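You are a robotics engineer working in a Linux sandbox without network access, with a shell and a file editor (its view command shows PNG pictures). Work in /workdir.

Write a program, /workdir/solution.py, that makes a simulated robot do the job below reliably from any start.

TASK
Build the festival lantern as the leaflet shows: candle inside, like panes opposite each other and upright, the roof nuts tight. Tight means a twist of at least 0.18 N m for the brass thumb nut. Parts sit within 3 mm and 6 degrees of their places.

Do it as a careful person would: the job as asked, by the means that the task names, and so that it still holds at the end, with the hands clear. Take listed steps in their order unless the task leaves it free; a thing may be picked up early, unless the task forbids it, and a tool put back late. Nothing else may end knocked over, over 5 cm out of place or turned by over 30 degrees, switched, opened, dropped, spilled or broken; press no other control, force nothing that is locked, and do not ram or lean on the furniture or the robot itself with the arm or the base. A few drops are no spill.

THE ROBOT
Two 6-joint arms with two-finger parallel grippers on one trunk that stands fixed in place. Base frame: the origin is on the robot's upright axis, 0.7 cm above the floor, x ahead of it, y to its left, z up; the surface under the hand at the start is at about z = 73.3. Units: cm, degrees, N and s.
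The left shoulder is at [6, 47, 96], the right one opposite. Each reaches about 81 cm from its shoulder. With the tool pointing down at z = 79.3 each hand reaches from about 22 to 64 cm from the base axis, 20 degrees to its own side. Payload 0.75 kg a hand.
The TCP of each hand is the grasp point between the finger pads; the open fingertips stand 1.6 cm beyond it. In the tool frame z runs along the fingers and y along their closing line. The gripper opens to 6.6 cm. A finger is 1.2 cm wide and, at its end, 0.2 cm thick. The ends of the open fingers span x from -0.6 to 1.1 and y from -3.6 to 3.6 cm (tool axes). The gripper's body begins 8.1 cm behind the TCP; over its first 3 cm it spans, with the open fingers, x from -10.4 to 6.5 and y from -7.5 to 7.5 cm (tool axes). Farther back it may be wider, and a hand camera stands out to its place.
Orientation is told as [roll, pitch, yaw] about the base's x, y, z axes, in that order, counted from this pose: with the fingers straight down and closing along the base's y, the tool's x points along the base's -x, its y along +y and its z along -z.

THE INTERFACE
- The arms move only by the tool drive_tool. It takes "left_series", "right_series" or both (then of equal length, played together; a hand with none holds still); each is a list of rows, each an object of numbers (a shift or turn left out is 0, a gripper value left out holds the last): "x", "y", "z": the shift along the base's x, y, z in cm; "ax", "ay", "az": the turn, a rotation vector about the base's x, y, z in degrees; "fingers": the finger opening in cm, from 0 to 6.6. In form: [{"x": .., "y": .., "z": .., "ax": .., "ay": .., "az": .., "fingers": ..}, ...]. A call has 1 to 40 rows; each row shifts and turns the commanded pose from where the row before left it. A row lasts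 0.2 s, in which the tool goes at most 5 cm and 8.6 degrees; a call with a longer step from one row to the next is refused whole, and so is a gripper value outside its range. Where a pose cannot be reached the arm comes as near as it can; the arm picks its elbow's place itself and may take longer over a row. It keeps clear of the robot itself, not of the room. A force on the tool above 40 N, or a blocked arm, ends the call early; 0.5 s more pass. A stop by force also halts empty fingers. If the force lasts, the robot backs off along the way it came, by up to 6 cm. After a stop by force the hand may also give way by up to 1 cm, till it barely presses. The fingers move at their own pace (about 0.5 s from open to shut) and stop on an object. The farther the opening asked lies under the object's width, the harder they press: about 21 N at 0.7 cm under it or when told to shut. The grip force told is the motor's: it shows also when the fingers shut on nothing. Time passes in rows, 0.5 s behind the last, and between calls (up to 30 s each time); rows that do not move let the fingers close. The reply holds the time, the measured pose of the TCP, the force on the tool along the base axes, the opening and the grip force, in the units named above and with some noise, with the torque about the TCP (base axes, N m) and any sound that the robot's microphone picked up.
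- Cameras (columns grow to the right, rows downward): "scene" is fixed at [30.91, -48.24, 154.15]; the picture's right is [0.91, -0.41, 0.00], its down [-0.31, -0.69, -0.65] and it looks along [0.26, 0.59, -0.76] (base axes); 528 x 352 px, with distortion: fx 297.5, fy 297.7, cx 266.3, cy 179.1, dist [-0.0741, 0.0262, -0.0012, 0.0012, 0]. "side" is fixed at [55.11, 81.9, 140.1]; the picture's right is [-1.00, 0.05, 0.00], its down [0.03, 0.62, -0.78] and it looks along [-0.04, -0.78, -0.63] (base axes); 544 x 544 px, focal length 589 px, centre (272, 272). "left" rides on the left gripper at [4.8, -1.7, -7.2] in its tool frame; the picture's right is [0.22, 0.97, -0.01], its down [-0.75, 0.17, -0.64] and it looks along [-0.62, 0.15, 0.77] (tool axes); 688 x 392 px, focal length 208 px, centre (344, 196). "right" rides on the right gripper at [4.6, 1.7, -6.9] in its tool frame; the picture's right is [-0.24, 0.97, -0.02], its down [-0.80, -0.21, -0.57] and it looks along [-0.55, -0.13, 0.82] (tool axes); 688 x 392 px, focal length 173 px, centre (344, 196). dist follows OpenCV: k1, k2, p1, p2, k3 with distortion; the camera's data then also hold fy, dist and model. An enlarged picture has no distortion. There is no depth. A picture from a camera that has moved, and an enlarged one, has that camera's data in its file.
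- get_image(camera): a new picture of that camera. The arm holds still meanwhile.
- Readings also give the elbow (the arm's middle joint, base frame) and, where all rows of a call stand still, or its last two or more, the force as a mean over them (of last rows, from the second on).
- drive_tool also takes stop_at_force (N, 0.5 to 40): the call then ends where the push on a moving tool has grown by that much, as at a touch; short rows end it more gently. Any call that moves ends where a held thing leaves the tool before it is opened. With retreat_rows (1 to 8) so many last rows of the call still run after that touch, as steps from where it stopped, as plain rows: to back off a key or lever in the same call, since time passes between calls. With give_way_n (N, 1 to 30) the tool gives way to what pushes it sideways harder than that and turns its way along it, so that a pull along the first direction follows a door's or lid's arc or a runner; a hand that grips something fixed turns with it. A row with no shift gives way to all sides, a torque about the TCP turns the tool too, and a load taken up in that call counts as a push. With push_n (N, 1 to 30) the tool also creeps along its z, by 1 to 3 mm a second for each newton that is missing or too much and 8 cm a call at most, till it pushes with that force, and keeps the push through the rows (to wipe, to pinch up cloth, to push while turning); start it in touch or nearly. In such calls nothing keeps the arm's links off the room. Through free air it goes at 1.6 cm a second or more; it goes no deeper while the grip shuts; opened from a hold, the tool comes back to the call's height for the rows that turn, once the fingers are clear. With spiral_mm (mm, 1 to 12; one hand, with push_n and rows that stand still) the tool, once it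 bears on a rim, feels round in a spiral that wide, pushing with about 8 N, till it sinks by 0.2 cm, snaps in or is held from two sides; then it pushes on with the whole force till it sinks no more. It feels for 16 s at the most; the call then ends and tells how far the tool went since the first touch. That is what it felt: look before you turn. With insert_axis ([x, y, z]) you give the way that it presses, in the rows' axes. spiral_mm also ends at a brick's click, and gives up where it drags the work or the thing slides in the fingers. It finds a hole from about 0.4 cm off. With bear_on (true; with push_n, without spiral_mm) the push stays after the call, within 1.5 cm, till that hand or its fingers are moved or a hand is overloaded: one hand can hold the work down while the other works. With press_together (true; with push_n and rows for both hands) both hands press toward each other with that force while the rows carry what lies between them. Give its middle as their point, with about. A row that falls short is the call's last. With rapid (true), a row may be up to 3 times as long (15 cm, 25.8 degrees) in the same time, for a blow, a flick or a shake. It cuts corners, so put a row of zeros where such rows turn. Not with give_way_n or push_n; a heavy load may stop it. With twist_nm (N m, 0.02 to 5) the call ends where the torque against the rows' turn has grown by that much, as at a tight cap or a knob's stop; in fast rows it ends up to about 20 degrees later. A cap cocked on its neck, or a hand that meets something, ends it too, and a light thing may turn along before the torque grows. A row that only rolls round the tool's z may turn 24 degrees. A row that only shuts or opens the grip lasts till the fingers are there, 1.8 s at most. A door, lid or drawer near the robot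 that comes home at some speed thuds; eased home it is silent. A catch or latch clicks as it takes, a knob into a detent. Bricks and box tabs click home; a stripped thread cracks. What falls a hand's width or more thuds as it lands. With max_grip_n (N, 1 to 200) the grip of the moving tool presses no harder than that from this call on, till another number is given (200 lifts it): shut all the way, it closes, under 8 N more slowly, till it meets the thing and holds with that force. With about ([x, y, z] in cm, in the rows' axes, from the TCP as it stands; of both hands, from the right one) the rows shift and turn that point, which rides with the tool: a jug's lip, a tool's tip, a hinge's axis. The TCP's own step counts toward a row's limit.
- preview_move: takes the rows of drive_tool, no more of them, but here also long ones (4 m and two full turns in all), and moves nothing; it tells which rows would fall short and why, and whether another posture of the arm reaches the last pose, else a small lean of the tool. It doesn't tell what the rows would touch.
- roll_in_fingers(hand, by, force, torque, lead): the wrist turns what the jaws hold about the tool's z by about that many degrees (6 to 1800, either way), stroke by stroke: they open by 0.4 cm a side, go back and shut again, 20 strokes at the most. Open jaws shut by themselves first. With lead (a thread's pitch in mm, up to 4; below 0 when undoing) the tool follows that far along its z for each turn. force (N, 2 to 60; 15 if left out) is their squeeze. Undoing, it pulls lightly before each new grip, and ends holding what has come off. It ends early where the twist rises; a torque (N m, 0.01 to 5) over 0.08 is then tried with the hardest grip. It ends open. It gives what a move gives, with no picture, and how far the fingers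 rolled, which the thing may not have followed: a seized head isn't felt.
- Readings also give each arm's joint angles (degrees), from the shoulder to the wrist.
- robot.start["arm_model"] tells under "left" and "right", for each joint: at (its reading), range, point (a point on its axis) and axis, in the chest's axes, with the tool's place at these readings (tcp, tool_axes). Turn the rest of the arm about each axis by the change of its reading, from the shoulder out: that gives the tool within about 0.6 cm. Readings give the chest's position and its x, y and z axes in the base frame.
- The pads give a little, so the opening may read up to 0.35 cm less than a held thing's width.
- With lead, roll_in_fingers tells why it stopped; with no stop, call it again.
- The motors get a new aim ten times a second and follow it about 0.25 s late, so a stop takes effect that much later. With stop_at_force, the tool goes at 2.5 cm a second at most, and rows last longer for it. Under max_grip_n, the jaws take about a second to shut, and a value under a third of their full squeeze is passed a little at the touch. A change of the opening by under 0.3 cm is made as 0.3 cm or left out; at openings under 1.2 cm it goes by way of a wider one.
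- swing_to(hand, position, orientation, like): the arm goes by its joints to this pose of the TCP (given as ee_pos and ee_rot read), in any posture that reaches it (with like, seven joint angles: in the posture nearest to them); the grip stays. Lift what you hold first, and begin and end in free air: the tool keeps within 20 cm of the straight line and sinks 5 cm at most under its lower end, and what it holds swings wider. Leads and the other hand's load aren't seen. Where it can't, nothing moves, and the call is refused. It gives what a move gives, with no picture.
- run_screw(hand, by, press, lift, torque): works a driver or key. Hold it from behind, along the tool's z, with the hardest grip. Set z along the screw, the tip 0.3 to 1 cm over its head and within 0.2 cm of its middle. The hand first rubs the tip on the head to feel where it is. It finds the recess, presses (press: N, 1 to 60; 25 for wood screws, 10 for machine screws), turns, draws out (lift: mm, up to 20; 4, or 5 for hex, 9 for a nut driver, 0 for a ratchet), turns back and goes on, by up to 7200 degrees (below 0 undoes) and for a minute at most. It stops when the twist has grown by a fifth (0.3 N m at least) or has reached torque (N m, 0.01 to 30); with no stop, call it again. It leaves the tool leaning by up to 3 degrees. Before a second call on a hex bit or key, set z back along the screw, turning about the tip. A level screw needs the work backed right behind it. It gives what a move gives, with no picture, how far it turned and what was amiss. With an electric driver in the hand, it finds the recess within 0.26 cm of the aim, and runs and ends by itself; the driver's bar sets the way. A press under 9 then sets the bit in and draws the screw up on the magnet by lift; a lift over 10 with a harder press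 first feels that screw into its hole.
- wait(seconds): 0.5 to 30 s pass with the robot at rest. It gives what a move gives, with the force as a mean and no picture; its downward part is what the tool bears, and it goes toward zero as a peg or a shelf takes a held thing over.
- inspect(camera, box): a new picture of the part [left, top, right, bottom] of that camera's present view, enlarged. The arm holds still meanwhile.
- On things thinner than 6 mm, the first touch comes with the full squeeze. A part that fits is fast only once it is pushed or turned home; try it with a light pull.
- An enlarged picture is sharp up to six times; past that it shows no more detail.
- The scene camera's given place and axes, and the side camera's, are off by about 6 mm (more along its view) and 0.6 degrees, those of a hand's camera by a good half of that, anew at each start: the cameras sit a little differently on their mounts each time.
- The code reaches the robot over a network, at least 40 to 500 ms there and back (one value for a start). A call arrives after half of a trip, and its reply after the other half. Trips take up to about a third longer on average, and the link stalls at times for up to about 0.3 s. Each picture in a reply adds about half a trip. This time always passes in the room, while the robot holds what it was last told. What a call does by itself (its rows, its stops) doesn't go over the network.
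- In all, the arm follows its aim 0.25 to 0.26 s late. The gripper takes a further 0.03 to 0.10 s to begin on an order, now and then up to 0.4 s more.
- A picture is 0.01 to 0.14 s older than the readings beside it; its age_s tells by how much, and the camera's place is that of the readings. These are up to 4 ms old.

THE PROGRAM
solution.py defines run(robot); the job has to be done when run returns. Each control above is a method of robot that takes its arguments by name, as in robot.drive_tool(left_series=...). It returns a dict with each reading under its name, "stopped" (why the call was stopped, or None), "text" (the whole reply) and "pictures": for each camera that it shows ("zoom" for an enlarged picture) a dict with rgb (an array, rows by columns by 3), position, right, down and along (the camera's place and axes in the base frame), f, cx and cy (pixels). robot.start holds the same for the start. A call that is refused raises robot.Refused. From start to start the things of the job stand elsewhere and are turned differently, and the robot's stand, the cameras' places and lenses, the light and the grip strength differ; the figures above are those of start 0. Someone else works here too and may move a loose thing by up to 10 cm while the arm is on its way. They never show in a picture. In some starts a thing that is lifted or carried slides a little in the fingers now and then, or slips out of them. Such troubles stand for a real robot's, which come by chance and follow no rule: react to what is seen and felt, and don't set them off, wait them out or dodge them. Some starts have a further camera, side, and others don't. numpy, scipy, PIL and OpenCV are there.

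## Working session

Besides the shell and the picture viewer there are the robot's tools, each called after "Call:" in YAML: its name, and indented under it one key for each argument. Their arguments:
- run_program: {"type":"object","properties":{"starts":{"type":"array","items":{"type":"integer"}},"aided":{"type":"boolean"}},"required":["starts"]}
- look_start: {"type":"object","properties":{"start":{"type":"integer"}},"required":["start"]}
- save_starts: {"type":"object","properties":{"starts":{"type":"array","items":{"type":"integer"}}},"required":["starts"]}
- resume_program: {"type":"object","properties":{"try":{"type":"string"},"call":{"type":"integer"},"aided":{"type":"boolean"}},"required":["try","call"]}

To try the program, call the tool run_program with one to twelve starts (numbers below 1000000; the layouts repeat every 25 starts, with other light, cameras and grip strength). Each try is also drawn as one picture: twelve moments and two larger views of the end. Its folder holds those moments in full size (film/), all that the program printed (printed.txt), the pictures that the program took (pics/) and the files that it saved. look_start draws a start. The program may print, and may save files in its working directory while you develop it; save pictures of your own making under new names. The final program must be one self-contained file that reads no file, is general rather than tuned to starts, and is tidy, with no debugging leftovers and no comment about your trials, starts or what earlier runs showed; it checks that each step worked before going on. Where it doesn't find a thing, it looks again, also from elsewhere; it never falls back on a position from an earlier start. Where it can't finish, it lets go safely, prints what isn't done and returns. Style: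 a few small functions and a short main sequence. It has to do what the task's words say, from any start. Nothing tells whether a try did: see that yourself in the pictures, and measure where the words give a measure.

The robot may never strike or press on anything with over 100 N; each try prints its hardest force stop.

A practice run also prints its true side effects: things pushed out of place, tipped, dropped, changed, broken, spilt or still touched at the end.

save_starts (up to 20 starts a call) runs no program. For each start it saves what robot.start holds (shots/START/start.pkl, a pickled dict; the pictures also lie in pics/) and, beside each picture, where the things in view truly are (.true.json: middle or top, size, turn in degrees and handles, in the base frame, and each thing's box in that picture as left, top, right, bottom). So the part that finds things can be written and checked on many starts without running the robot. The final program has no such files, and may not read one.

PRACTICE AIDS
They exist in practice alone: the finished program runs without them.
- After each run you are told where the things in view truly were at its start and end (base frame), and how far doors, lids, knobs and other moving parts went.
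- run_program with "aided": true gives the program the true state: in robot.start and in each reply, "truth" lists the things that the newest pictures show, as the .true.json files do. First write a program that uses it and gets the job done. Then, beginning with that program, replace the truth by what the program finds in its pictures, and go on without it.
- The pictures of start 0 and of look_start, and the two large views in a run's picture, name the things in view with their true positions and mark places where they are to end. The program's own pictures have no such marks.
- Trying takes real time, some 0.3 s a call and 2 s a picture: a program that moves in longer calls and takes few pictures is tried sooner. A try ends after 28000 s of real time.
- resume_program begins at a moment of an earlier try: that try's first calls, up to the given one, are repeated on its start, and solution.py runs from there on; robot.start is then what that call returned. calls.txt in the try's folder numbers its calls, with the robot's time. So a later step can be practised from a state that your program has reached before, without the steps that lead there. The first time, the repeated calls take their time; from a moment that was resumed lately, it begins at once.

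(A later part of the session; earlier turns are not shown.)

```bash
cd /workdir; cat src/c_calib.py src/d_shapes.py src/e_fit.py
```

```text
# ---------------------------------------------------------------- calibration

# How far an arm's joint zeros (6), its camera's seat (shift 3, turn 3) and its place (3) may be off.
CALIBRATION_SPREAD = np.tile([0.8, 0.4, 0.6, 3, 2, 6, 0.35, 0.35, 0.4, 0.3, 0.3, 0.01, 0.4, 0.4, 0.4], 2)


def landmarks(view):
    """Rays through the distinctive spots of a picture, and what each spot looks like."""
    grey = cv2.cvtColor(view.rgb, cv2.COLOR_RGB2GRAY)
    grey = cv2.resize(cv2.convertScaleAbs(grey, alpha=130 / np.percentile(grey, 70)), None, fx=2, fy=2,
                      interpolation=cv2.INTER_CUBIC)
    spots, looks = cv2.SIFT_create(1500, contrastThreshold=0.015).detectAndCompute(grey, None)
    pixels = (np.array([spot.pt for spot in spots]) + 0.25) / 2
    rays = np.c_[(pixels - view.centre) / view.focal, np.ones(len(pixels))]
    free = ~behind_fingers(view, carry(view.camera, rays * 30))
    return unit(rays[free]), np.sqrt(looks / looks.sum(1, keepdims=True))[free]


def like_spots(first, second):
    """The index pairs of the spots that look clearly most alike in two pictures."""
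    distance = 1 - first @ second.T
    best, runner_up = np.partition(distance, 1, axis=1)[:, :2].T
    a, b = np.arange(len(first)), distance.argmin(1)
    return np.c_[a, b][(best < 0.55 * runner_up) & (distance.argmin(0)[b] == a)]


def calibrate(arms, views):
    """Finds the joints' zeros and the cameras' seats that make the rays of all pictures meet.

    Returns the points in which they meet.
    """
    rays, looks = zip(*map(landmarks, views))
    counts = [len(bundle) for bundle in rays]
    rays, owner, first = np.concatenate(rays), np.repeat(range(len(views)), counts), np.cumsum([0, *counts])
    pairs = np.concatenate([like_spots(looks[i], looks[j]) + first[[i, j]]
                            for i, j in itertools.combinations(range(len(views)), 2)])

    def lines(x, spots):
        for arm, errors in zip(arms, x.reshape(2, -1)):
            arm.correct(errors)
        for view in views:
            view.camera = view.arm.camera(view.angles)
        cameras = np.array([view.camera for view in views])[owner[spots]]
        return cameras[:, :3, 3], np.einsum("nij,nj->ni", cameras[:, :3, :3], rays[spots])

    def pair_misses(x):
        (eye_a, a), (eye_b, b) = lines(x, pairs[:, 0]), lines(x, pairs[:, 1])
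        plane_a, plane_b = np.cross(eye_a - eye_b, a), np.cross(eye_a - eye_b, b)
        return np.degrees((plane_a * b).sum(1) / length(np.c_[plane_a, plane_b]))

    def meeting(x):
        eyes, ways = lines(x, spots)
        across = np.eye(3) - ways[:, None] * ways[:, :, None]
        points = np.linalg.solve((members @ across.reshape(-1, 9)).reshape(-1, 3, 3) + 1e-9 * np.eye(3),
                                 (members @ np.einsum("nij,nj->ni", across, eyes))[..., None])[track, :, 0]
        return points, np.degrees(unit(points - eyes) - ways)

    x = np.zeros(len(CALIBRATION_SPREAD))
    for tolerance in np.geomspace(6, 0.1, 12):
        misses, jacobian = slopes(pair_misses, x)
        x = fit_step(x, misses, jacobian, 0.2 / (tolerance ** 2 + misses ** 2), CALIBRATION_SPREAD)
    for tolerance in (0.6, 0.4, 0.25, 0.15, 0.1, 0.1, 0.1, 0.1):
        spots, links = np.unique(pairs[np.abs(pair_misses(x)) < 0.25], return_inverse=True)
        graph = sparse.coo_array((np.ones(len(links)), links.T), shape=(len(spots),) * 2)
        track = sparse.csgraph.connected_components(graph, directed=False)[1]
        members = sparse.csr_array((np.ones(len(track)), (track, range(len(track)))))
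        misses, jacobian = slopes(lambda x: meeting(x)[1].ravel(), x)
        worst = ndimage.maximum(length(misses.reshape(-1, 3)), track, track)
        weights = (tolerance / (tolerance ** 2 + worst ** 2 / 4)) ** 2
        x = fit_step(x, misses, jacobian, np.repeat(weights, 3), CALIBRATION_SPREAD)
    DEBUG("calib", len(pairs), len(spots), (worst < 0.3).mean(), np.bincount(np.bincount(track[worst < 0.3]))[2:8], "\n", x.reshape(2, 15))
    return meeting(x)[0][(worst < 0.3) & (np.bincount(track)[track] > 2)]


# ---------------------------------------------------------------- shapes

def box(x, y=None):
    return np.array([(1, -1), (1, 1), (-1, 1), (-1, -1)]) * (x, x if y is None else y)


def disc(radius, sides=24, phase=0.0):
    angles = (np.arange(sides) + phase) * 2 * np.pi / sides
    return radius * np.c_[np.cos(angles), np.sin(angles)]


class Solid:
    """A body spanned by outlines at rising heights.

    Its `edges` are rows of: point, direction, the normals of the two faces that meet there.
    Its `planes` bound its convex hull; a hollow one is a bore, which hides nothing.
    """

    def __init__(self, *levels, at=(0, 0), hollow=False, spacing=0.4):
        rings = np.array([np.c_[outline + np.array(at), np.full(len(outline), z)] for outline, z in levels])
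        rings = rings[:, ::-1] if hollow else rings
        ahead = np.roll(rings, -1, 1)
        sides = unit(np.cross(ahead[:-1] - rings[:-1], rings[1:] - rings[:-1]))
        up = np.broadcast_to([0.0, 0, 1], sides[:1].shape)
        faces = np.concatenate([-up, sides, up])
        across = np.stack([rings, ahead, faces[:-1], faces[1:]], 2).reshape(-1, 4, 3)
        along = np.stack([rings[:-1], rings[1:], np.roll(sides, 1, 1), sides], 2).reshape(-1, 4, 3)
        edges = []
        for a, b, first, second in across[-len(rings[0]):] if hollow else np.concatenate([across, along]):
            count = max(1, round(length(b - a) / spacing))
            edges += [(a + (b - a) * (k + 0.5) / count, unit(b - a), first, second) for k in range(count)]
        self.edges, self.corners = np.array(edges), rings.reshape(-1, 3)
        self.planes = None if hollow else np.unique(ConvexHull(self.corners).equations.round(5), axis=0)


class Shape:
    def __init__(self, *solids):
        self.edges = np.concatenate([solid.edges for solid in solids])
        self.corners = np.concatenate([solid.corners for solid in solids])
        self.hulls = [solid.planes for solid in solids if solid.planes is not None]
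        self.height, self.radius = self.corners[:, 2].max(), length(self.corners[:, :2]).max()

    def joined(self, other, at):
        """This shape with another one built on at the given pose."""
        both, edges = copy.copy(self), other.edges @ at[:3, :3].T
        edges[:, 0] += at[:3, 3]
        both.edges, both.corners = np.r_[self.edges, edges], np.r_[self.corners, carry(at, other.corners)]
        both.hulls = self.hulls + [planes @ inverse(at) for planes in other.hulls]
        return both

    def hides(self, placed, eye, points, margin=-0.03):
        """Which points this shape, so placed, hides from the eye."""
        eye, points = carry(inverse(placed), eye), carry(inverse(placed), points)
        hidden = np.zeros(len(points), bool)
        for planes in self.hulls:
            rates = planes[:, :3] @ (points - eye).T + 1e-9
            crossings = (margin - planes @ np.r_[eye, 1])[:, None] / rates
            hidden |= np.where(rates < 0, crossings, 0).max(0) < np.where(rates > 0, crossings, 1).min(0)
        return hidden


# The parts at their usual size; the lantern's scale is measured.
RODS, FLOOR, POST_HEIGHT, EAVES = box(5.5), 2.2, 11.5, 0.8
GROOVED = np.concatenate([np.array([(1.1, -1.1), (1.1, -0.25), (0.7, -0.25), (0.7, 0.25), (1.1, 0.25)])
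                          @ pose(turn=(0, 0, -angle))[:2, :2] for angle in range(0, 360, 90)])
BASE = Shape(Solid((box(7.8), 0), (box(7.8), 1.1), (box(7.2), FLOOR)),
             Solid((disc(2.42), FLOOR), (disc(2.42), 3.1)), Solid((disc(2.12), FLOOR), (disc(2.12), 3.1), hollow=True),
             *[Solid((box(0.4), FLOOR), (box(0.4), 12.85), (box(0.27), 13.5), at=rod) for rod in RODS],
             *[Solid((disc(0.3, 12), 13.5), (disc(0.3, 12), 15.05), (disc(0.21, 12), 15.2), at=rod, spacing=0.15)
               for rod in RODS])
POST = Shape(Solid((GROOVED, 0), (GROOVED, POST_HEIGHT), spacing=0.2),
             Solid((box(0.43), 0), (box(0.43), POST_HEIGHT), hollow=True, spacing=0.2))
PANE = Shape(Solid((box(4.72, 0.2), 0), (box(4.72, 0.2), 11.4), spacing=0.2))
CANDLE = Shape(Solid((disc(1.88, 32), 0), (disc(1.88, 32), 5.5)),
               Solid((disc(0.3, 12), 5.5), (disc(0.43, 12), 6.2), (disc(0.08, 12), 7.3)))
ROOF = Shape(Solid((box(7.8), 0), (box(7.8), EAVES)),
             *[Solid((disc(0.38, 12), 0), (disc(0.38, 12), EAVES), at=rod, hollow=True) for rod in RODS],
             Solid((disc(4.13, 8, 0.5), EAVES), (disc(4.13, 8, 0.5), 1), (disc(0.9, 8, 0.5), 4)),
             Solid((disc(1.12), 4), (disc(1.12), 5.9)))
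NUT = Shape(Solid((disc(1.22, 32), 0), (disc(1.22, 32), 1.2), (disc(0.6, 32), 1.72), (disc(0.1, 32), 1.85)))
FINGER = Shape(Solid((box(1.87, 0.9) + (0, 1.35), -3.4), (box(0.5, 0.05) + (0.37, 0.05), 1.55)),
               Solid((box(3.5, 2.5) + (-1, 3), -9), (box(2.65, 1.1) + (0.15, 1.65), -5), (box(2.3, 1) + (0.3, 1.45), -3.8)))


# ---------------------------------------------------------------- fitting shapes to pictures

@dataclass(eq=False)
class Part:
    """A thing of the job; its pose is that of the middle of its foot."""

    name: str
    shape: Shape
    pose: np.ndarray
    scale: float = 1.0
    pivot: np.ndarray = field(default_factory=pose)

    @property
    def placed(self):
        return self.pose * [self.scale, self.scale, self.scale, 1]

    def changed(self, step):
        """Shifted, turned and grown by the seven numbers of the step, which count in the pivot's axes."""
        change = self.pivot @ pose(step[:3], step[3:6]) @ inverse(self.pivot)
        return replace(self, pose=self.pose @ change, scale=self.scale + step[6])

    @property
    def corners(self):
        return carry(self.placed, self.shape.corners)


def behind_fingers(view, points):
    fingers = (view.tool @ np.diag([1, side, 1, 1]) @ pose((0, view.gap / 2, 0)) for side in (1, -1))
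    return np.any([FINGER.hides(finger, view.camera[:3, 3], points, 0.1) for finger in fingers], axis=0)


class Outline:
    """The edges of a part that one view can show, and how they move in its picture with a step of the part."""

    def __init__(self, part, view, others, most):
        eye, chance = view.camera[:3, 3], np.random.default_rng(0)
        point, direction, first, second = part.shape.edges.transpose(1, 0, 2)
        sight = unit(carry(inverse(part.placed), eye) - point)
        facing = np.sort([(first * sight).sum(1), (second * sight).sum(1)], axis=0)
        seen = (facing[1] > 0) & ((facing[0] < 0) | ((first * second).sum(1) < 0.75))
        world = carry(part.placed, point)
        seen &= view.shows(view.project(world)) & (length(np.cross(sight, direction)) > chance.random(len(seen)))
        seen[seen] = ~behind_fingers(view, world[seen])
        for other in [part, *others]:
            seen[seen] = ~other.shape.hides(other.placed, eye, world[seen])
        chosen = chance.permutation(np.flatnonzero(seen))[:most]
        self.view, self.pixel = view, length(world[chosen] - eye) / view.focal
        self.pixels, self.slopes = slopes(lambda step: view.project(carry(part.changed(step).placed, point[chosen])),
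                                          np.zeros(7))
        ahead = view.project(carry(part.placed, (point + 0.01 * direction)[chosen]))
        self.normals = unit(ahead - self.pixels)[:, ::-1] * (1, -1)

    def match(self, steps, tolerance):
        """After each step, for each edge: the way to the picture's nearest like edge, its slopes, and how it fits."""
        pixels = self.pixels[:, None] + (self.slopes @ steps.T).transpose(0, 2, 1)
        normals = np.broadcast_to(self.normals[:, None], pixels.shape)
        tree, marked = self.view.edges
        apart, nearest = tree.query(self.view.keyed(pixels, normals), eps=0.3)
        width = np.maximum(tolerance / self.pixel, 0.7)[:, None]
        across = ((tree.data[nearest, :2] - pixels) * normals).sum(2) / width
        loose = apart / (2 * width + self.view.focal / 250)
        rates = np.einsum("nk,nkj->nj", self.normals, self.slopes) / width
        return across, rates, marked[nearest] / (1 + across ** 2 + loose ** 4)


def polish(outlines, steps, centre, spread, tolerances):
    """Lets the steps lay the outlines on the pictures' edges; gives the best one and the share of edges it meets."""
    for tolerance in tolerances:
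        across, rates, fits = map(np.concatenate, zip(*(outline.match(steps, tolerance) for outline in outlines)))
        best = np.argsort(-fits.sum(0))[:1 + len(steps) // 2]
        weighted = (0.3 * fits.T[best, None]) ** 2 * rates.T
        pull = weighted @ across.T[best, :, None] + ((centre - steps[best]) / spread ** 2)[..., None]
        steps = steps[best] + np.linalg.solve(weighted @ rates + np.diag(spread ** -2), pull)[..., 0]
    return steps[0], fits[:, best[0]].sum() / (len(fits) + 5)


def fit(part, views, spread, others=(), tries=300):
    """The part as the views show it, within about `spread` of its present pose, and the share of its edges seen."""
    spread, centre = np.maximum(spread, 1e-4), np.zeros(7)
    others = [other for other in others if other is not part]
    for most, count, reach, tolerances in [(300, tries, 1, (0.3, 0.25, 0.2, 0.15, 0.1, 0.07, 0.05, 0.05)),
                                           (600, tries // 8, 0.4, (0.15, 0.1, 0.07, 0.05, 0.05)),
                                           (2000, 1, 0, (0.06, 0.04, 0.03, 0.03, 0.05))]:
        outlines = [Outline(part, view, others, most // len(views)) for view in views]
        steps = np.random.default_rng(0).uniform(-reach, reach, (count, 7)) * spread
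        step, agreement = polish(outlines, steps * np.tanh(np.arange(count) / 5)[:, None], centre, spread, tolerances)
        part, centre = part.changed(step), centre - step
    return part, agreement
```

```bash
cd /workdir; cat exp/lib.py exp/e6.py exp/e7.py exp/e9.py exp/e10.py; cat dev/build.sh dev/debug.py dev/preset.py dev/load.py dev/showfit.py dev/mkpreset.py
```

```text
PAD=pose((0.37,0,1.0))
STAND=np.array([.5,.5,.25,.7,.7,3,0]); HELD=np.array([.25,.04,.3,4,2,1.5,0]); SEATED=np.array([.2,.2,.2,.3,.3,1,0])
def rel(a,b): return step_between(np.eye(4),inverse(a)@b)
def measure(part,views,spread,parts,tries=30):
    new,score=fit(part,views,spread,parts)
    DEBUG('  measure',part.name,'%.2f'%score,rel(part.pose,new.pose),new.pose[:3,3]);part.pose=new.pose
    return score
def grasp_at(part,height,heading,lean,cant=0):
    return upright(carry(part.pose,(0,0,height)),heading)@pose(turn=(cant,0,0))@hand_pose((0,0,0),0,lean)@inverse(PAD)
def pick(arm,part,parts,height,heading,lean,width,cant=0,up=13):
    G=grasp_at(part,height,heading,lean,cant);y0=yaw_of(part.pose)
    H=raised(G,7);way=np.r_[unit(arm.chain.shoulder[:2]-G[:2,3]),0]
    def within(H):
        while not arm.reaches(H): H=pose(way*.5)@H
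        return H
    arm.swing(within(raised(G,max(7,97-G[2,3]))),fingers=OPEN);arm.move(within(H))
    measure(part,[arm.look(part.corners)],STAND*([1,1,1,4,1,1,1] if part.shape is PANE else 1),parts,60)
    if part.shape in(POST,PANE): heading+=wrapped(yaw_of(part.pose)-y0)
    G=grasp_at(part,height,heading,lean,cant)
    arm.move(raised(G,3),fingers=width+1.6,pace=.5);arm.move(raised(G,.8),pace=.3);arm.move(G,pace=.3)
    DEBUG('at grasp',rel(G,arm.tool))
    arm.drive([arm.order],fingers=0);DEBUG('shut',rel(G,arm.tool))
    hold=inverse(grasp_at(part,height,heading,lean))@part.pose;part.pivot=inverse(hold)@PAD
    arm.move(raised(G,3),pace=.4);arm.move(within(raised(G,up)),pace=.7)
    part.pose=arm.tool@hold
    measure(part,[arm.look(part.corners)],HELD,parts,60)
    return inverse(arm.tool)@part.pose
def settle(arm,goal,tip,n=4):
    for k in range(n):
        arm.move(goal,pace=.3)
        e=(arm.tool@tip-goal@tip)[:3,3];DEBUG('   settle',e)
        if length(e[:2])<.04 and abs(e[2])<.15: break
def align(arm,part,hold,lantern,seat,entry,parts):
    for k in range(2):
        settle(arm,lantern.pose@seat@pose((0,0,entry+.8))@inverse(hold),hold)
        part.pose=arm.tool@hold;v=arm.look();w=arm.look(np.r_[carry(lantern.pose@seat,np.c_[disc(part.shape.radius+2),[entry]*24])])
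        measure(part,[v,w],HELD,parts);hold=inverse(arm.tool)@part.pose
        measure(lantern,[v,w],SEATED,parts)
        DEBUG('aligned',rel(lantern.pose@seat@pose((0,0,entry+.8)),part.pose))
    settle(arm,lantern.pose@seat@pose((0,0,entry+.5))@inverse(hold),hold)
    return hold
def eye(a,target,dist,lean,roll=0,turn=0):
    g=hand_pose(target,a.bearing(target)+turn,lean,roll)
    return g@pose(-(a.seat[:3,3]+dist*unit(np.array([-0.25,0.08*a.sign,1]))))
def relook(a,base,parts,spread):
    V=[]
    for turn,lean in((-50,15),(50,15),(0,5)):
        a.swing(eye(a,carry(base.pose,(0,0,12)),22,lean,0,turn),fingers=OPEN);V.append(a.look())
    measure(base,V,spread,parts,100);return V
def saved(run):
    S=dict(base=BASE,post=POST,red=PANE,yellow=PANE,candle=CANDLE,roof=ROOF,nut=NUT)
    parts=[Part(n,S[n],p,k) for n,p,k in pickle.load(open(f'/workdir/runs/{run}/dump.pkl','rb'))['parts']];every=list(parts);b=parts[0]
    for p in parts[1:]:
        if length((p.pose-b.pose)[:2,3])<9: build_on(b,p,parts)
    return parts,every
def build_on(b,p,parts):
    b.shape=b.shape.joined(p.shape,inverse(b.placed)@p.placed);parts.remove(p)
def align(arm,part,hold,lantern,seat,entry,parts):
    arm.move(lantern.pose@seat@pose((0,0,entry+1.5))@inverse(hold),pace=.3)
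    arm.move(lantern.pose@seat@pose((0,0,entry+.7))@inverse(hold),pace=.3)
    part.pose=arm.tool@hold;v=arm.look();w=arm.look(np.r_[carry(lantern.pose@seat,part.shape.corners*[1.3,1.3,0]+[0,0,entry])])
    measure(part,[v,w],HELD,parts);hold=inverse(arm.tool)@part.pose
    measure(lantern,[v,w],SEATED,parts)
    DEBUG('aligned',rel(lantern.pose@seat@pose((0,0,entry+.7)),part.pose))
    arm.move(lantern.pose@seat@pose((0,0,entry+.3))@inverse(hold),pace=.3)
    return hold
def wiggle(arm,g,hold,r,turn=0):
    P=[arm.posture(g@pose((r*np.sin(a/2)**2*np.cos(2*a),r*np.sin(a/2)**2*np.sin(2*a),0),(0,0,turn*np.sin(3*a)))@inverse(hold)) for a in np.linspace(0,2*np.pi,25)]
    arm.drive(np.array(P)+arm.sag+arm.friction*np.r_[[np.zeros(6)],np.tanh(np.diff(P,axis=0)/.02)]*[1,0,0,1,1,1]+(arm.order-arm.sag-P[0])*[0,1,1,0,0,0])
CARRIED=np.array([.3,.3,1.3,4,4,1.5,0])
def watch(arm,points):
    V=[];c=points.mean(0)
    G=[hand_pose(c,-h*arm.sign,22)@pose(-carry(arm.seat,(0,0,34))) for h in (50,115)]
    for g in sorted(G,key=lambda g:length((g-arm.tool)[:3,3])):
        if length((g-arm.tool)[:3,3])>1: arm.swing(g,fingers=OPEN)
        V.append(arm.look(points))
    return V
def sight(arm,other,part,hold,lantern,seat,entry,parts):
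    V=watch(other,carry(lantern.pose@seat,np.r_[np.c_[disc(3),[entry-2]*24],part.shape.corners+[0,0,entry+1.5],part.shape.corners+[0,0,entry-2]]))
    part.pose=arm.tool@hold;measure(lantern,V,SEATED*1.5,parts);measure(part,V,CARRIED,parts,150)
    DEBUG('seen',rel(lantern.pose@seat@pose((0,0,entry)),part.pose))
    return inverse(arm.tool)@part.pose
def push(arm): return arm.reply[arm.side+'_ft_force'][2]
def insert(arm,other,part,hold,base,seat,entry,parts):
    at=lambda z:base.pose@seat@pose((0,0,z))@inverse(hold)
    arm.move(at(entry+3))
    for attempt in range(6):
        arm.move(at(entry+1.4),pace=.3);arm.move(at(entry+.9),pace=.3)
        hold=sight(arm,other,part,hold,base,seat,entry,parts)
        arm.move(at(entry+.55),pace=.3);F0=push(arm);arm.move(at(entry+.3),pace=.3);F0=(F0+push(arm))/2
        z=entry+.3
        while z>-.3:
            z-=np.clip(min(.3+(entry-z)*.25,z*.6),.3,1.2)
            arm.move(at(z),pace=.2,learn=False);e=rel(at(z)@hold,arm.tool@hold);DEBUG('down',z,e,arm.reply[arm.side+'_ft_force'])
            if push(arm)-F0>4 or e[2]>.55: break
        if z+e[2]<.3: return hold
    raise Failure('blocked')

def run(robot):
  try:
    try: print(len(open('/workdir/cal/22.pkl','rb').read()))
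    except Exception as e: print(e)
    arms=L,R=Arm(robot,'left'),Arm(robot,'right');parts=preset(robot,arms)
    R.park()
    base=parts[0];B=base.placed;b=B[:3,3]
    rods=carry(B,np.c_[RODS,[7.5]*4]);rod=min(rods,key=lambda p:length(p[:2]-[20,12]))
    h=L.bearing(rod)+wrapped(yaw_of(B)-L.bearing(rod),90)
    G=hand_pose(rod,h,20)@pose((-.37,0,-1.2))
    L.swing(raised(G@pose((0,0,-8)),10),fingers=4);L.move(G@pose((0,0,-5)));L.move(G,pace=.4)
    L.drive([L.order]*4,fingers=0);L.look()
    way=unit(np.array([31,7])-b[:2]);end=np.r_[np.array([31,7])+7.7*way,rod[2]]
    L.move(hand_pose(end,h,5)@pose((-.37,0,-1.2)),pace=.4,learn=False);L.look();DEBUG(L.angles)
    L.drive([L.order]*4,fingers=4);L.move(raised(L.tool,12));L.park();robot.get_image(camera='scene')
  finally: dump()

def run(robot):
  try:
    arms=L,R=restart(robot,22);parts=preset(robot,arms)
    base=parts[0];base.pose=upright((32.2,6.2,74.1),-43);s=base.scale
    relook(L,base,parts,STAND)
    posts=[p for p in parts if p.name=='post']
    rods=sorted(RODS,key=lambda r:-length(carry(base.placed,[*r,0])-L.chain.shoulder))
    for post,rod,lean in zip(posts,rods,(15,10,5,12)):
        b=L.bearing(post.pose[:3,3]);h=b+wrapped(yaw_of(post.pose)-b,90)
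        hold=pick(L,post,parts,10*s,h,lean,2.2)
        seats=[upright(np.r_[rod,FLOOR]*s,a) for a in(0,90,180,270)]
        seat=min(seats,key=lambda S:abs(L.posture(base.pose@S@inverse(hold))[5]))
        entry=13*s
        L.move(base.pose@seat@pose((0,0,entry+2.5))@inverse(hold))
        hold=align(L,post,hold,base,seat,entry,parts)
        for z in (entry-.7,entry-1.5,entry-2.2,entry-3,entry-4,4,1,0,-.3):
            g=base.pose@seat@pose((0,0,z));L.move(g@inverse(hold),pace=.3,learn=False)
            e=rel(g,L.tool@hold);DEBUG('down',z,e)
            if e[2]>.6: L.look();return
        L.drive([L.order],fingers=4);L.move(raised(L.tool,6),pace=.5)
        post.pose=base.pose@seat;post.pivot=pose()
    V=relook(L,base,parts,SEATED)
    for p in posts: measure(p,V,np.array([.2,.2,.3,.3,.3,5,0]),parts);DEBUG(rel(base.pose,p.pose))
    L.park()
  finally: dump(parts=[(p.name,p.pose,p.scale) for p in parts])

def run(robot):
  try:
    arms=L,R=restart(robot,22);preset(robot,arms);parts,every=saved('018_start22')
    base=parts[0];s=base.scale
    panes=[p for p in parts if p.shape is PANE][::-1]
    for pane,side,lean in zip(panes,(0,180,90,270),(0,0,10,25)):
        b=L.bearing(pane.pose[:3,3]);h=b+wrapped(yaw_of(pane.pose)-b,180)
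        hold=pick(L,pane,parts,9.7*s,h,lean,.8,cant=0 if lean<20 else 8)
        seats=[upright((0,0,0),side)@upright(np.r_[0,5.5,FLOOR]*s,a) for a in(0,180)]
        seat=min(seats,key=lambda S:abs(L.posture(base.pose@S@inverse(hold))[5]))
        insert(L,R,pane,hold,base,seat,11.5*s,parts)
        L.drive([L.order],fingers=2);L.move(raised(L.tool,6),pace=.5)
        pane.pose=base.pose@seat;build_on(base,pane,parts)
    L.park()
    roof=[p for p in parts if p.shape is ROOF][0]
    hold=pick(R,roof,parts,5*s,R.bearing(roof.pose[:3,3]),30,2.2,up=18)
    seats=[upright((0,0,13.7*s),a) for a in(0,90,180,270)]
    seat=min(seats,key=lambda S:abs(R.posture(base.pose@S@inverse(hold))[5]))
    insert(R,L,roof,hold,base,seat,1.5*s,parts)
    R.drive([R.order],fingers=4);R.move(raised(R.tool,6),pace=.5);roof.pose=base.pose@seat
  finally: dump(parts=[(p.name,p.pose,p.scale) for p in every])

def run(robot):
  try:
    arms=L,R=restart(robot,22);preset(robot,arms);parts,every=saved('028_start22')
    base=parts[0];s=base.scale
    roof=[p for p in parts if p.shape is ROOF][0];roof.pose=upright((65.8,-9.8,73.8),-84)
    hold=pick(R,roof,parts,5*s,R.bearing(roof.pose[:3,3]),37,2.2,up=18)
    seats=[upright((0,0,13.7*s),a) for a in(0,90,180,270)]
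    seat=min(seats,key=lambda S:abs(R.posture(base.pose@S@inverse(hold))[5]))
    insert(R,L,roof,hold,base,seat,1.5*s,parts)
    R.drive([R.order],fingers=4);R.move(raised(R.tool,6),pace=.5);roof.pose=base.pose@seat;build_on(base,roof,parts)
    R.move(pose((0,-12,0))@R.tool)
    nut=[p for p in parts if p.shape is NUT][1]
    hold=pick(R,nut,parts,1.0*s,R.bearing(nut.pose[:3,3]),0,2.4,up=19)
    rod=min(RODS,key=lambda r:length(carry(base.placed,[*r,0])-R.chain.shoulder))
    seat=upright(np.r_[rod,14.5]*s,yaw_of(nut.pose)-yaw_of(base.pose)+30);entry=.7*s
    at=lambda z:base.pose@seat@pose((0,0,z))@inverse(hold)
    R.move(at(entry+3));R.move(at(entry+1.4),pace=.3);R.move(at(entry+.9),pace=.3)
    hold=sight(R,L,nut,hold,base,seat,entry,parts)
    for z in (.5,.25,0,-.2,-.4,-.6,-.8):
        R.move(at(entry+z),pace=.2,learn=z>0);DEBUG('down',z,rel(at(entry)@hold,R.tool@hold),R.reply['right_ft_force'])
        if push(R)>5: break
    sight(R,L,nut,hold,base,seat,entry,parts)
  finally: dump(parts=[(p.name,p.pose,p.scale) for p in every])
#!/bin/bash
cd /workdir; cat src/*.py dev/debug.py "$@" > solution.py && python3 -m py_compile solution.py && echo built


import pickle, time, os
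np.set_printoptions(suppress=True, precision=2, linewidth=200)
_LOG = []
_VIEWS = []
_CALLS = [0]
def DEBUG(*a):
    _LOG.append(' '.join(('%.3f' % x if isinstance(x, float) else str(x)) for x in a))
def TRACE(arm, rows, options):
    r = arm.reply
    extra = [l for l in r['text'].split('\n') if not l.startswith(('time', 'left', 'right', 'chest'))]
    _LOG.append('    . t%.1f %s n%d %s lag%s gap %.2f %.0fN F%s %s %s %s' % (r['time'], arm.side[0], len(rows), arm.tool[:3, 3], arm.order - arm.sag - arm.angles, arm.gap, r[arm.side + '_finger_force'], r[arm.side + '_ft_force'], options or '', 'STOPPED ' + r['stopped'] if r['stopped'] else '', extra or ''))
_vi = View.__init__
def _v(self, arm, picture):
    _vi(self, arm, picture); self.n = len(_VIEWS); _VIEWS.append(self); _LOG.append('    . view %d %s f=%.0f' % (self.n, arm.side, self.focal))
View.__init__ = _v
def arm_state(a):
    return {k: v for k, v in a.__dict__.items() if k not in ('robot', 'chain', 'load')} | dict(chain=a.chain.__dict__)
def dump(**more):
    open('debug.txt', 'w').write('\n'.join(_LOG) + '\n')
    arms = {v.arm.side: arm_state(v.arm) for v in _VIEWS}
    pickle.dump(dict(fits=_FITS, arms=arms, views=[{k: (x.side if k == 'arm' else cv2.imencode('.png', x)[1] if k == 'rgb' else x) for k, x in v.__dict__.items() if k in ('arm', 'gap', 'rgb', 'focal', 'centre', 'angles', 'camera', 'size', 'n')} for v in _VIEWS], **more), open('dump.pkl', 'wb'))
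def restart(robot, s):
    st = pickle.load(open(f'/workdir/shots/{s}/start.pkl', 'rb')); now = robot.start; arms = []
    keep = Arm.renew_order; Arm.renew_order = lambda self: None
    class Fake: start = st
    for h in ('left', 'right'):
        a = Arm(Fake, h); a.robot = robot; arms.append(a)
    Arm.renew_order = keep
    for a in arms: a.note(robot.wait(seconds=0.5)); a.renew_order()
    return arms
_FITS = []
_fit = fit
def _pd(p): return dict(p.__dict__, shape=p.shape.__dict__)
def fit(part, views, spread, others=(), *a, **k):
    new, score = _fit(part, views, spread, others, *a, **k)
    _FITS.append((_pd(part), [v.n for v in views], spread, [_pd(o) for o in others if o is not part], _pd(new), score))
    _LOG.append('    . fit %d' % (len(_FITS) - 1))
    return new, score

PRESET={179178.4: (17, {'left': [-0.4427, -0.051, 0.069, 4.1424, -1.2728, -1.5043, 0.0424, 0.172, -0.0452, 0.1388, 0.0943, -0.0, -0.2125, -0.1448, -0.0959], 'right': [-0.3021, -0.1636, -0.0914, 3.6092, -1.4663, -0.296, -0.1444, -0.2631, 0.0728, 0.2722, -0.3454, -0.0, 0.2075, 0.1486, 0.0946]}, [('base', [[-0.18008, 0.98365, -0.00201, 54.65116], [-0.98364, -0.18007, 0.00553, -0.39163], [0.00507, 0.00297, 0.99998, 72.97681], [0.0, 0.0, 0.0, 1.0]], 1.0592), ('roof', [[0.04532, 0.99896, 0.00467, 63.08797], [-0.99897, 0.04531, 0.00161, -24.15438], [0.0014, -0.00474, 0.99999, 72.8503], [0.0, 0.0, 0.0, 1.0]], 1.0592), ('candle', [[0.40728, -0.9133, -0.00091, 55.94162], [0.9133, 0.40728, 0.00041, -39.13284], [-0.0, -0.001, 1.0, 73.21741], [0.0, 0.0, 0.0, 1.0]], 1.0592), ('nut', [[-0.66795, -0.74421, 2e-05, 39.67173], [0.74421, -0.66795, -0.0001, -8.22977], [9e-05, -5e-05, 1.0, 73.06077], [0.0, 0.0, 0.0, 1.0]], 1.0592), ('nut', [[-0.30835, -0.95127, -5e-05, 51.77034], [0.95127, -0.30835, -5e-05, -20.80303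], [4e-05, -7e-05, 1.0, 73.15615], [0.0, 0.0, 0.0, 1.0]], 1.0592), ('nut', [[-0.29201, -0.95642, 2e-05, 45.25169], [0.95642, -0.29201, 1e-05, -23.72478], [-0.0, 2e-05, 1.0, 73.12636], [0.0, 0.0, 0.0, 1.0]], 1.0592), ('nut', [[0.73153, -0.68181, 9e-05, 49.53939], [0.68181, 0.73153, -8e-05, -41.01943], [-1e-05, 0.00012, 1.0, 73.22722], [0.0, 0.0, 0.0, 1.0]], 1.0592), ('post', [[0.98344, 0.18117, -0.00419, 50.80624], [-0.18116, 0.98345, 0.00278, 33.80291], [0.00462, -0.00198, 0.99999, 73.91101], [0.0, 0.0, 0.0, 1.0]], 1.0592), ('post', [[0.78074, 0.62485, -7e-05, 54.90141], [-0.62485, 0.78074, -0.00097, 36.37141], [-0.00055, 0.0008, 1.0, 73.89183], [0.0, 0.0, 0.0, 1.0]], 1.0592), ('post', [[-0.11028, -0.9939, -0.00162, 61.96695], [0.99389, -0.11029, 0.00393, 33.6715], [-0.00409, -0.00118, 0.99999, 73.88201], [0.0, 0.0, 0.0, 1.0]], 1.0592), ('post', [[-0.5051, 0.86305, -0.00295, 69.87832], [-0.863< truncated 20114 characters >60194, 3e-05, 46.0835], [0.60194, -0.79854, -7e-05, -3.9193], [7e-05, -4e-05, 1.0, 74.51708], [0.0, 0.0, 0.0, 1.0]], 1.0789), ('nut', [[0.32501, -0.94571, 1e-05, 52.13131], [0.94571, 0.32501, -0.0001, -12.97016], [9e-05, 5e-05, 1.0, 74.47993], [0.0, 0.0, 0.0, 1.0]], 1.0789), ('nut', [[0.17341, -0.98485, -2e-05, 48.58224], [0.98485, 0.17341, -0.0002, -20.09486], [0.0002, 1e-05, 1.0, 74.45638], [0.0, 0.0, 0.0, 1.0]], 1.0789), ('nut', [[-0.01768, -0.99984, 7e-05, 55.49181], [0.99984, -0.01768, -0.00011, -24.94281], [0.00011, 7e-05, 1.0, 74.47612], [0.0, 0.0, 0.0, 1.0]], 1.0789), ('post', [[0.17418, 0.98471, 0.00011, 45.69217], [-0.98471, 0.17418, -0.00235, 40.9366], [-0.00233, 0.00031, 1.0, 75.47079], [0.0, 0.0, 0.0, 1.0]], 1.0789), ('post', [[0.99324, 0.11611, -0.00086, 52.32695], [-0.11611, 0.99323, -0.0027, 43.34626], [0.00054, 0.00278, 1.0, 75.56491],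 [0.0, 0.0, 0.0, 1.0]], 1.0789), ('post', [[-0.99854, -0.05394, -0.00195, 60.47664], [0.05394, -0.99854, -0.00167, 41.26823], [-0.00186, -0.00177, 1.0, 75.46207], [0.0, 0.0, 0.0, 1.0]], 1.0789), ('post', [[-0.74802, -0.66368, 0.0, 66.1124], [0.66368, -0.74802, 0.00049, 40.78405], [-0.00032, 0.00037, 1.0, 75.48785], [0.0, 0.0, 0.0, 1.0]], 1.0789), ('red', [[0.07402, 0.99724, -0.00632, 48.29263], [-0.99725, 0.07403, 0.00275, 28.42926], [0.00321, 0.0061, 0.99998, 75.41971], [0.0, 0.0, 0.0, 1.0]], 1.0789), ('red', [[0.08917, 0.99602, 7e-05, 54.63438], [-0.99602, 0.08917, -0.00044, 29.19175], [-0.00044, -3e-05, 1.0, 75.33956], [0.0, 0.0, 0.0, 1.0]], 1.0789), ('yellow', [[0.08639, 0.99626, -0.00142, 61.17701], [-0.99626, 0.08639, -0.00087, 29.51135], [-0.00074, 0.00149, 1.0, 75.21185], [0.0, 0.0, 0.0, 1.0]], 1.0789), ('yellow', [[0.07994, 0.9968, 0.00153, 67.63898], [-0.9968, 0.07994, -0.00149, 30.13411], [-0.00161, -0.00141, 1.0, 75.23309], [0.0, 0.0, 0.0, 1.0]], 1.0789)]), 209198.9: (1, {'left': [0.4679, -0.2884, -0.2116, -1.2382, 0.7996, 3.6146, 0.3081, 0.1355, 0.6853, 0.033, 0.3786, 0.0, -0.027, -0.1155, -0.0848], 'right': [-0.5609, 0.2787, -0.6363, 1.5819, -1.225, -1.5102, -0.3116, -0.1906, 0.0919, -0.115, 0.2038, -0.0, 0.0283, 0.11, 0.0874]}, [('base', [[0.32898, 0.94433, -0.00329, 56.40104], [-0.94434, 0.32897, -0.00234, 12.8123], [-0.00113, 0.00388, 0.99999, 72.9056], [0.0, 0.0, 0.0, 1.0]], 1.0526), ('roof', [[0.13674, 0.99057, 0.00861, 67.84848], [-0.9906, 0.13677, -0.00279, -13.45677], [-0.00394, -0.00814, 0.99996, 72.73323], [0.0, 0.0, 0.0, 1.0]], 1.0526), ('candle', [[-0.68206, -0.73129, -0.00113, 52.49024], [0.73129, -0.68206, -0.00054, -22.32036], [-0.00037, -0.0012, 1.0, 72.88618], [0.0, 0.0, 0.0, 1.0]], 1.0526), ('nut', [[-0.27598, -0.96116, -1e-05, 46.23209],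 [0.96116, -0.27598, 0.00013, -6.8638], [-0.00012, 3e-05, 1.0, 72.94371], [0.0, 0.0, 0.0, 1.0]], 1.0526), ('nut', [[-0.34308, -0.93931, -1e-05, 49.30285], [0.93931, -0.34308, 1e-05, -11.34513], [-2e-05, -1e-05, 1.0, 72.94144], [0.0, 0.0, 0.0, 1.0]], 1.0526), ('nut', [[-0.61548, -0.78815, -7e-05, 44.46493], [0.78815, -0.61548, 6e-05, -17.26437], [-9e-05, -2e-05, 1.0, 72.95958], [0.0, 0.0, 0.0, 1.0]], 1.0526), ('nut', [[0.46956, -0.8829, -9e-05, 44.2436], [0.8829, 0.46956, -0.00018, -24.31345], [0.0002, 0.0, 1.0, 72.91415], [0.0, 0.0, 0.0, 1.0]], 1.0526), ('nut', [[-0.6154, -0.78821, -6e-05, 44.4627], [0.78821, -0.6154, 1e-05, -17.2751], [-5e-05, -4e-05, 1.0, 72.98775], [0.0, 0.0, 0.0, 1.0]], 1.0526), ('post', [[0.04614, 0.99893, -0.00278, 48.27138], [-0.99893, 0.04614, -0.00013, 44.01247], [-1e-05, 0.00278, 1.0, 73.86607], [0.0, 0.0, 0.0, 1.0]], 1.0526), ('post', [[0.29417, 0.95575, -0.00221, 53.01944], [-0.95575, 0.29417, 2e-05, 46.97506], [0.00067, 0.0021, 1.0, 73.90101], [0.0, 0.0, 0.0, 1.0]], 1.0526), ('post', [[-0.9987, 0.05078, -0.00332, 59.29473], [-0.05078, -0.99871, -0.00081, 43.08896], [-0.00336, -0.00064, 0.99999, 73.88446], [0.0, 0.0, 0.0, 1.0]], 1.0526), ('post', [[-0.99443, -0.10543, -0.00104, 65.00551], [0.10543, -0.99443, -3e-05, 44.10799], [-0.00103, -0.00014, 1.0, 73.89655], [0.0, 0.0, 0.0, 1.0]], 1.0526), ('red', [[0.12329, 0.99236, -0.00528, 48.02336], [-0.99237, 0.12329, -0.00072, 31.05482], [-6e-05, 0.00533, 0.99999, 73.95788], [0.0, 0.0, 0.0, 1.0]], 1.0526), ('red', [[0.1229, 0.99242, 0.00074, 54.34607], [-0.99242, 0.1229, 0.00031, 31.82551], [0.00022, -0.00077, 1.0, 73.9248], [0.0, 0.0, 0.0, 1.0]], 1.0526), ('red', [[0.11483, 0.99338, -0.00375, 48.04309], [-0.99338, 0.11484, 0.00046, 31.04768], [0.00089, 0.00368, 0.99999, 73.98185], [0.0, 0.0, 0.0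, 1.0]], 1.0526), ('yellow', [[0.1522, 0.98835, 0.00166, 60.57099], [-0.98835, 0.1522, -0.0005, 32.5317], [-0.00074, -0.00157, 1.0, 73.7237], [0.0, 0.0, 0.0, 1.0]], 1.0526), ('yellow', [[0.10338, 0.99464, -0.00027, 66.72463], [-0.99464, 0.10338, 0.00257, 33.26343], [0.00258, 1e-05, 1.0, 73.77932], [0.0, 0.0, 0.0, 1.0]], 1.0526)]), 207204.7: (15, {'left': [0.0356, 0.072, -0.2067, -0.0486, 2.3427, 0.0158, -0.0002, 0.7313, 0.5377, 0.0364, 0.1002, 0.0, -0.0706, 0.3341, -0.0671], 'right': [-0.2854, 0.1534, 0.1482, 1.3057, 1.3606, -3.1972, 0.0577, 0.2055, 0.1616, 0.0947, 0.2416, -0.0, 0.073, -0.3341, 0.0639]}, [('base', [[-0.54725, 0.83696, 0.00348, 55.58887], [-0.83696, -0.54726, 0.00066, -12.48209], [0.00246, -0.00255, 0.99999, 73.21995], [0.0, 0.0, 0.0, 1.0]], 0.954), ('roof', [[0.02892, 0.99955, 0.00805, 57.84884], [-0.99957, 0.02895, -0.00392, -36.18256], [-0.00415, -0.00794, 0.99996, 73.05894], [0.0, 0.0, 0.0, 1.0]], 0.9539), ('candle', [[-0.18666, -0.98243, -0.00041, 59.11166], [0.98243, -0.18666, 0.00017, -50.55952], [-0.00025, -0.00037, 1.0, 73.22537], [0.0, 0.0, 0.0, 1.0]], 0.9539), ('nut', [[-0.45471, -0.89064, -0.00016, 37.89874], [0.89064, -0.45471, 0.00011, -22.8385], [-0.00017, -0.0001, 1.0, 73.33718], [0.0, 0.0, 0.0, 1.0]], 0.9539), ('nut', [[0.06977, -0.99756, -7e-05, 37.95186], [0.99756, 0.06977, -7e-05, -28.773], [7e-05, -7e-05, 1.0, 73.33938], [0.0, 0.0, 0.0, 1.0]], 0.9539), ('nut', [[0.61524, -0.78834, -1e-05, 31.67051], [0.78834, 0.61524, -4e-05, -38.48655], [4e-05, 2e-05, 1.0, 73.37821], [0.0, 0.0, 0.0, 1.0]], 0.9539), ('nut', [[-0.42192, -0.90663, -6e-05, 45.46323], [0.90663, -0.42192, -0.0001, -47.35824], [6e-05, -0.0001, 1.0, 73.3563], [0.0, 0.0, 0.0, 1.0]], 0.9539), ('post', [[-0.99202, -0.12607, -0.00026, 40.50841], [0.12607, -0.99202, -0.00083, 26.63116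], [-0.00016, -0.00086, 1.0, 74.14587], [0.0, 0.0, 0.0, 1.0]], 0.9539), ('post', [[0.97148, 0.23713, 0.00193, 45.70916], [-0.23713, 0.97148, 0.00038, 28.03204], [-0.00178, -0.00083, 1.0, 74.18046], [0.0, 0.0, 0.0, 1.0]], 0.9539), ('post', [[-0.2907, 0.95681, 0.00085, 51.7822], [-0.95681, -0.2907, -0.00136, 26.66912], [-0.00105, -0.00121, 1.0, 74.14213], [0.0, 0.0, 0.0, 1.0]], 0.9539), ('post', [[0.43512, -0.90037, -0.00031, 58.67287], [0.90037, 0.43512, -0.00277, 23.07527], [0.00263, 0.00093, 1.0, 74.13941], [0.0, 0.0, 0.0, 1.0]], 0.9539), ('red', [[-0.1243, 0.99224, -0.00299, 40.33102], [-0.99224, -0.1243, -0.00021, 15.72026], [-0.00058, 0.00295, 1.0, 74.44912], [0.0, 0.0, 0.0, 1.0]], 0.9539), ('red', [[-0.11246, 0.99364, -0.00598, 51.62368], [-0.99366, -0.11246, 0.00066, 14.38427], [-2e-05, 0.00602, 0.99998, 74.01215], [0.0, 0.0, 0.0, 1.0]], 0.9539), ('yellow', [[-0.11942, 0.99276, -0.01285, 46.0758], [-0.99284, -0.11943, -0.00012, 15.03565], [-0.00165, 0.01274, 0.99992, 74.4532], [0.0, 0.0, 0.0, 1.0]], 0.9539), ('yellow', [[-0.1213, 0.99261, -0.00397, 57.31605], [-0.99262, -0.12129, 0.00121, 13.65228], [0.00072, 0.00408, 0.99999, 73.98174], [0.0, 0.0, 0.0, 1.0]], 0.9539)]), 170176.6: (3, {'left': [-0.0508, 0.7031, -0.9574, -4.1453, -0.3432, -1.8652, -0.1261, 0.1217, -0.1781, 0.0633, 0.251, -0.0, 0.251, 0.0775, 0.1938], 'right': [0.9195, 0.3375, -0.0611, -7.0197, 1.7658, -2.5037, 0.3902, -0.1398, 0.3046, -0.0617, 0.2492, -0.0, -0.2502, -0.0797, -0.197]}, [('base', [[0.62793, 0.77826, 0.00368, 62.3872], [-0.77825, 0.62794, -0.00467, 12.48702], [-0.00594, 7e-05, 0.99998, 74.8709], [0.0, 0.0, 0.0, 1.0]], 0.9276), ('roof', [[0.26904, 0.96302, 0.01463, 65.37864], [-0.96309, 0.26913, -0.00451, -16.19165], [-0.00828, -0.01288, 0.99988, 74.49021], [0.0, 0.0, 0.0, 1.0]], 0.9276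), ('candle', [[-0.20816, -0.97809, -0.00193, 66.46045], [0.97809, -0.20816, 0.0001, -27.4158], [-0.0005, -0.00187, 1.0, 74.54132], [0.0, 0.0, 0.0, 1.0]], 0.9276), ('nut', [[0.65606, -0.75471, 1e-05, 39.30315], [0.75471, 0.65606, -3e-05, 6.15735], [2e-05, 3e-05, 1.0, 75.01156], [0.0, 0.0, 0.0, 1.0]], 0.9276), ('nut', [[-0.39126, -0.92028, -7e-05, 44.71151], [0.92028, -0.39126, 0.00019, -12.98827], [-0.0002, 1e-05, 1.0, 74.87699], [0.0, 0.0, 0.0, 1.0]], 0.9276), ('nut', [[0.32439, -0.94592, 3e-05, 51.59488], [0.94592, 0.32439, 0.0, -11.8089], [-1e-05, 3e-05, 1.0, 74.78133], [0.0, 0.0, 0.0, 1.0]], 0.9276), ('nut', [[-0.65614, -0.75464, -4e-05, 51.64011], [0.75464, -0.65614, -0.00016, -26.84601], [9e-05, -0.00014, 1.0, 74.69927], [0.0, 0.0, 0.0, 1.0]], 0.9276), ('post', [[-0.16625, 0.98608, 0.00227, 48.93152], [-0.98608, -0.16624, -0.00376, 40.95981], [-0.00334, -0.00286, 0.99999, 75.98001], [0.0, 0.0, 0.0, 1.0]], 0.9276), ('post', [[0.01197, 0.99993, 0.00124, 56.43683], [-0.99993, 0.01197, -0.00088, 43.31279], [-0.0009, -0.00122, 1.0, 75.89631], [0.0, 0.0, 0.0, 1.0]], 0.9276), ('post', [[-0.9998, 0.02006, 0.00134, 60.83405], [-0.02006, -0.9998, -0.00144, 41.59976], [0.00131, -0.00146, 1.0, 75.86432], [0.0, 0.0, 0.0, 1.0]], 0.9276), ('post', [[0.30672, 0.9518, 0.00022, 65.04149], [-0.9518, 0.30672, -0.00198, 40.57643], [-0.00196, 0.0004, 1.0, 75.82158], [0.0, 0.0, 0.0, 1.0]], 0.9276), ('red', [[-0.09679, 0.99527, -0.00789, 48.3902], [-0.9953, -0.09677, 0.00331, 31.97501], [0.00253, 0.00817, 0.99996, 75.9356], [0.0, 0.0, 0.0, 1.0]], 0.9276), ('red', [[-0.09939, 0.99505, -0.00091, 53.90194], [-0.99505, -0.09939, 0.00103, 31.47465], [0.00093, 0.00101, 1.0, 75.69464], [0.0, 0.0, 0.0, 1.0]], 0.9276), ('yellow', [[-0.09066, 0.99588, -0.0005, 59.40523], [-0.99588, -0.09066, -2e-05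, 30.94043], [-6e-05, 0.0005, 1.0, 75.60439], [0.0, 0.0, 0.0, 1.0]], 0.9276), ('yellow', [[-0.10456, 0.99452, -0.00012, 64.93338], [-0.99452, -0.10456, 0.00083, 30.37506], [0.00081, 0.00021, 1.0, 75.66374], [0.0, 0.0, 0.0, 1.0]], 0.9276)])}
def preset(robot,arms):
    s,E,parts=PRESET[round(arms[0].lens['f']+1000*round(arms[1].lens['f']),1)]
    for a in arms: a.correct(np.array(E[a.side]))
    S=dict(base=BASE,post=POST,red=PANE,yellow=PANE,candle=CANDLE,roof=ROOF,nut=NUT)
    return [Part(n,S[n],np.array(p),k) for n,p,k in parts]
import sys,pickle,os;sys.path.insert(0,'/workdir/dev')
from tru import truth
import glob
for f in sorted(glob.glob('/workdir/src/*.py')): exec(compile(open(f).read(),f,'exec'))
np.set_printoptions(suppress=True,precision=2,linewidth=200)
DEBUG=print
def TRACE(*a): pass
def load(run):
    D=pickle.load(open(run+'/dump.pkl','rb'));arms={}
    for h,s in D['arms'].items():
        a=arms[h]=Arm.__new__(Arm);a.__dict__.update(s);a.chain=Chain.__new__(Chain);a.chain.__dict__.update(s['chain']);a.load=None
    views=[]
    for d in D['views']:
        v=View.__new__(View);v.__dict__.update(d);v.arm=arms[d['arm']];v.rgb=cv2.imdecode(d['rgb'],1);views.append(v)
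    return arms,views,D
def tile(ims,cols,out='/tmp/s.png',k=1.0):
    ims=[cv2.resize(i,None,fx=k,fy=k,interpolation=cv2.INTER_AREA) for i in ims];ims+= [ims[0]*0]*(-len(ims)%cols)
    cv2.imwrite(out,np.vstack([np.hstack(ims[i:i+cols]) for i in range(0,len(ims),cols)])[...,::-1])
def lab(v,im=None):
    im=v.rgb.copy() if im is None else im;cv2.putText(im,str(v.n),(5,22),0,.8,(0,255,0),2);return im
def draw(v,parts,k=1,edges=False,gain=1.0):
    im=cv2.resize(cv2.convertScaleAbs(v.rgb,alpha=gain),None,fx=k,fy=k,interpolation=cv2.INTER_CUBIC)
    if edges:
        for (x,y),m in zip(v.edges[0].data[:,:2],v.edges[1]): im[min(int((y+.5)*k),im.shape[0]-1),min(int((x+.5)*k),im.shape[1]-1)]=(0,255*m,255)
    for p in parts:
        o=Outline(p,v,[q for q in parts if q is not p],3000)
        if len(o.pixels):
          for (x,y),w in zip(o.pixels,o.match(np.zeros((1,7)),.06)[2][:,0]): cv2.circle(im,(int(((x+.5)*k-.5)*16),int(((y+.5)*k-.5)*16)),16,(0,255,0) if w>.4 else (255,0,255),-1,cv2.LINE_AA,4)
    return lab(v,im)
def tp(t): return upright(np.array(t['centre'])-[0,0,t['size'][2]/2],t['yaw'])
def loadc(run,s,flip=False):
    arms,V,D=load(run);E,X=pickle.load(open(f'/workdir/cal/{s}.pkl','rb'))
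    for h,a in arms.items():
        if flip: a.chain=Chain(pickle.load(open(f'/workdir/shots/{s}/start.pkl','rb')),h)
        a.correct(E[h])
    for v in V:
        if flip and v.arm.side=='left': v.angles=v.angles*[-1,1,1,-1,1,-1]
        v.camera=v.arm.camera(v.angles)
    return arms,V,X
def unpd(d):
    sh=Shape.__new__(Shape);sh.__dict__.update(d['shape'])
    for S in (BASE,POST,PANE,CANDLE,ROOF,NUT):
        if S.corners.shape==sh.corners.shape and np.allclose(S.corners,sh.corners,atol=.2): sh=S
    return Part(**dict(d,shape=sh))
def getfit(D,V,i):
    p,vs,sp,ot,new,sc=D['fits'][i];return unpd(p),[V[j] for j in vs],sp,[unpd(o) for o in ot],unpd(new),sc
def draw1(v,p,others,k=1.5,gain=1.5,edges=False):
    im=cv2.resize(cv2.convertScaleAbs(v.rgb,alpha=gain),None,fx=k,fy=k,interpolation=cv2.INTER_CUBIC)
    if edges:
        for (x,y),m in zip(v.edges[0].data[:,:2],v.edges[1]): im[min(int((y+.5)*k),im.shape[0]-1),min(int((x+.5)*k),im.shape[1]-1)]=(0,255*m,255)
    o=Outline(p,v,others,3000)
    if len(o.pixels):
        for (x,y),w in zip(o.pixels,o.match(np.zeros((1,7)),.06)[2][:,0]): cv2.circle(im,(int(((x+.5)*k-.5)*16),int(((y+.5)*k-.5)*16)),20,(0,255,0) if w>.4 else (255,0,255),-1,cv2.LINE_AA,4)
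    return lab(v,cv2.resize(im,(int(688*k),int(392*k))))
exec(open('/workdir/dev/load.py').read())
import os;os.path.exists("/tmp/s.png") and os.remove("/tmp/s.png")
A,V,D=load('/workdir/runs/'+sys.argv[1]);ims=[]
for i in sys.argv[2:]:
    p,vs,sp,ot,new,sc=getfit(D,V,int(i));print(i,p.name,round(sc,2),[v.n for v in vs])
    ims+=[draw1(v,new,ot,float(os.environ.get('K',1)),edges='E' in os.environ) for v in vs[:4]]
tile(ims,2)
import pickle,glob,re,numpy as np
P={}
for f in glob.glob('/workdir/cal/parts*.pkl'):
    s=int(re.findall(r'\d+',f)[0]);E,X=pickle.load(open(f'/workdir/cal/{s}.pkl','rb'));parts=pickle.load(open(f,'rb'))[0]
    st=pickle.load(open(f'/workdir/shots/{s}/start.pkl','rb'))
    P[round(st['pictures']['left']['f']+1000*round(st['pictures']['right']['f']),1)]=(s,{k:np.round(v,4).tolist() for k,v in E.items()},[(n,np.round(p,5).tolist(),round(float(k),4)) for n,p,k in parts])
open('/workdir/dev/preset.py','w').write('\nPRESET='+repr(P)+'''
def preset(robot,arms):
    s,E,parts=PRESET[round(arms[0].lens['f']+1000*round(arms[1].lens['f']),1)]
    for a in arms: a.correct(np.array(E[a.side]))
    S=dict(base=BASE,post=POST,red=PANE,yellow=PANE,candle=CANDLE,roof=ROOF,nut=NUT)
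    return [Part(n,S[n],np.array(p),k) for n,p,k in parts]
''')
for k,(s,E,parts) in sorted(P.items(),key=lambda t:t[1][0]):
    if s in (0,22): print(s,[(n,np.round(np.array(p)[:3,3],1).tolist(),round(np.degrees(np.arctan2(p[1][0],p[0][0])))) for n,p,k in parts],parts[0][2])
```

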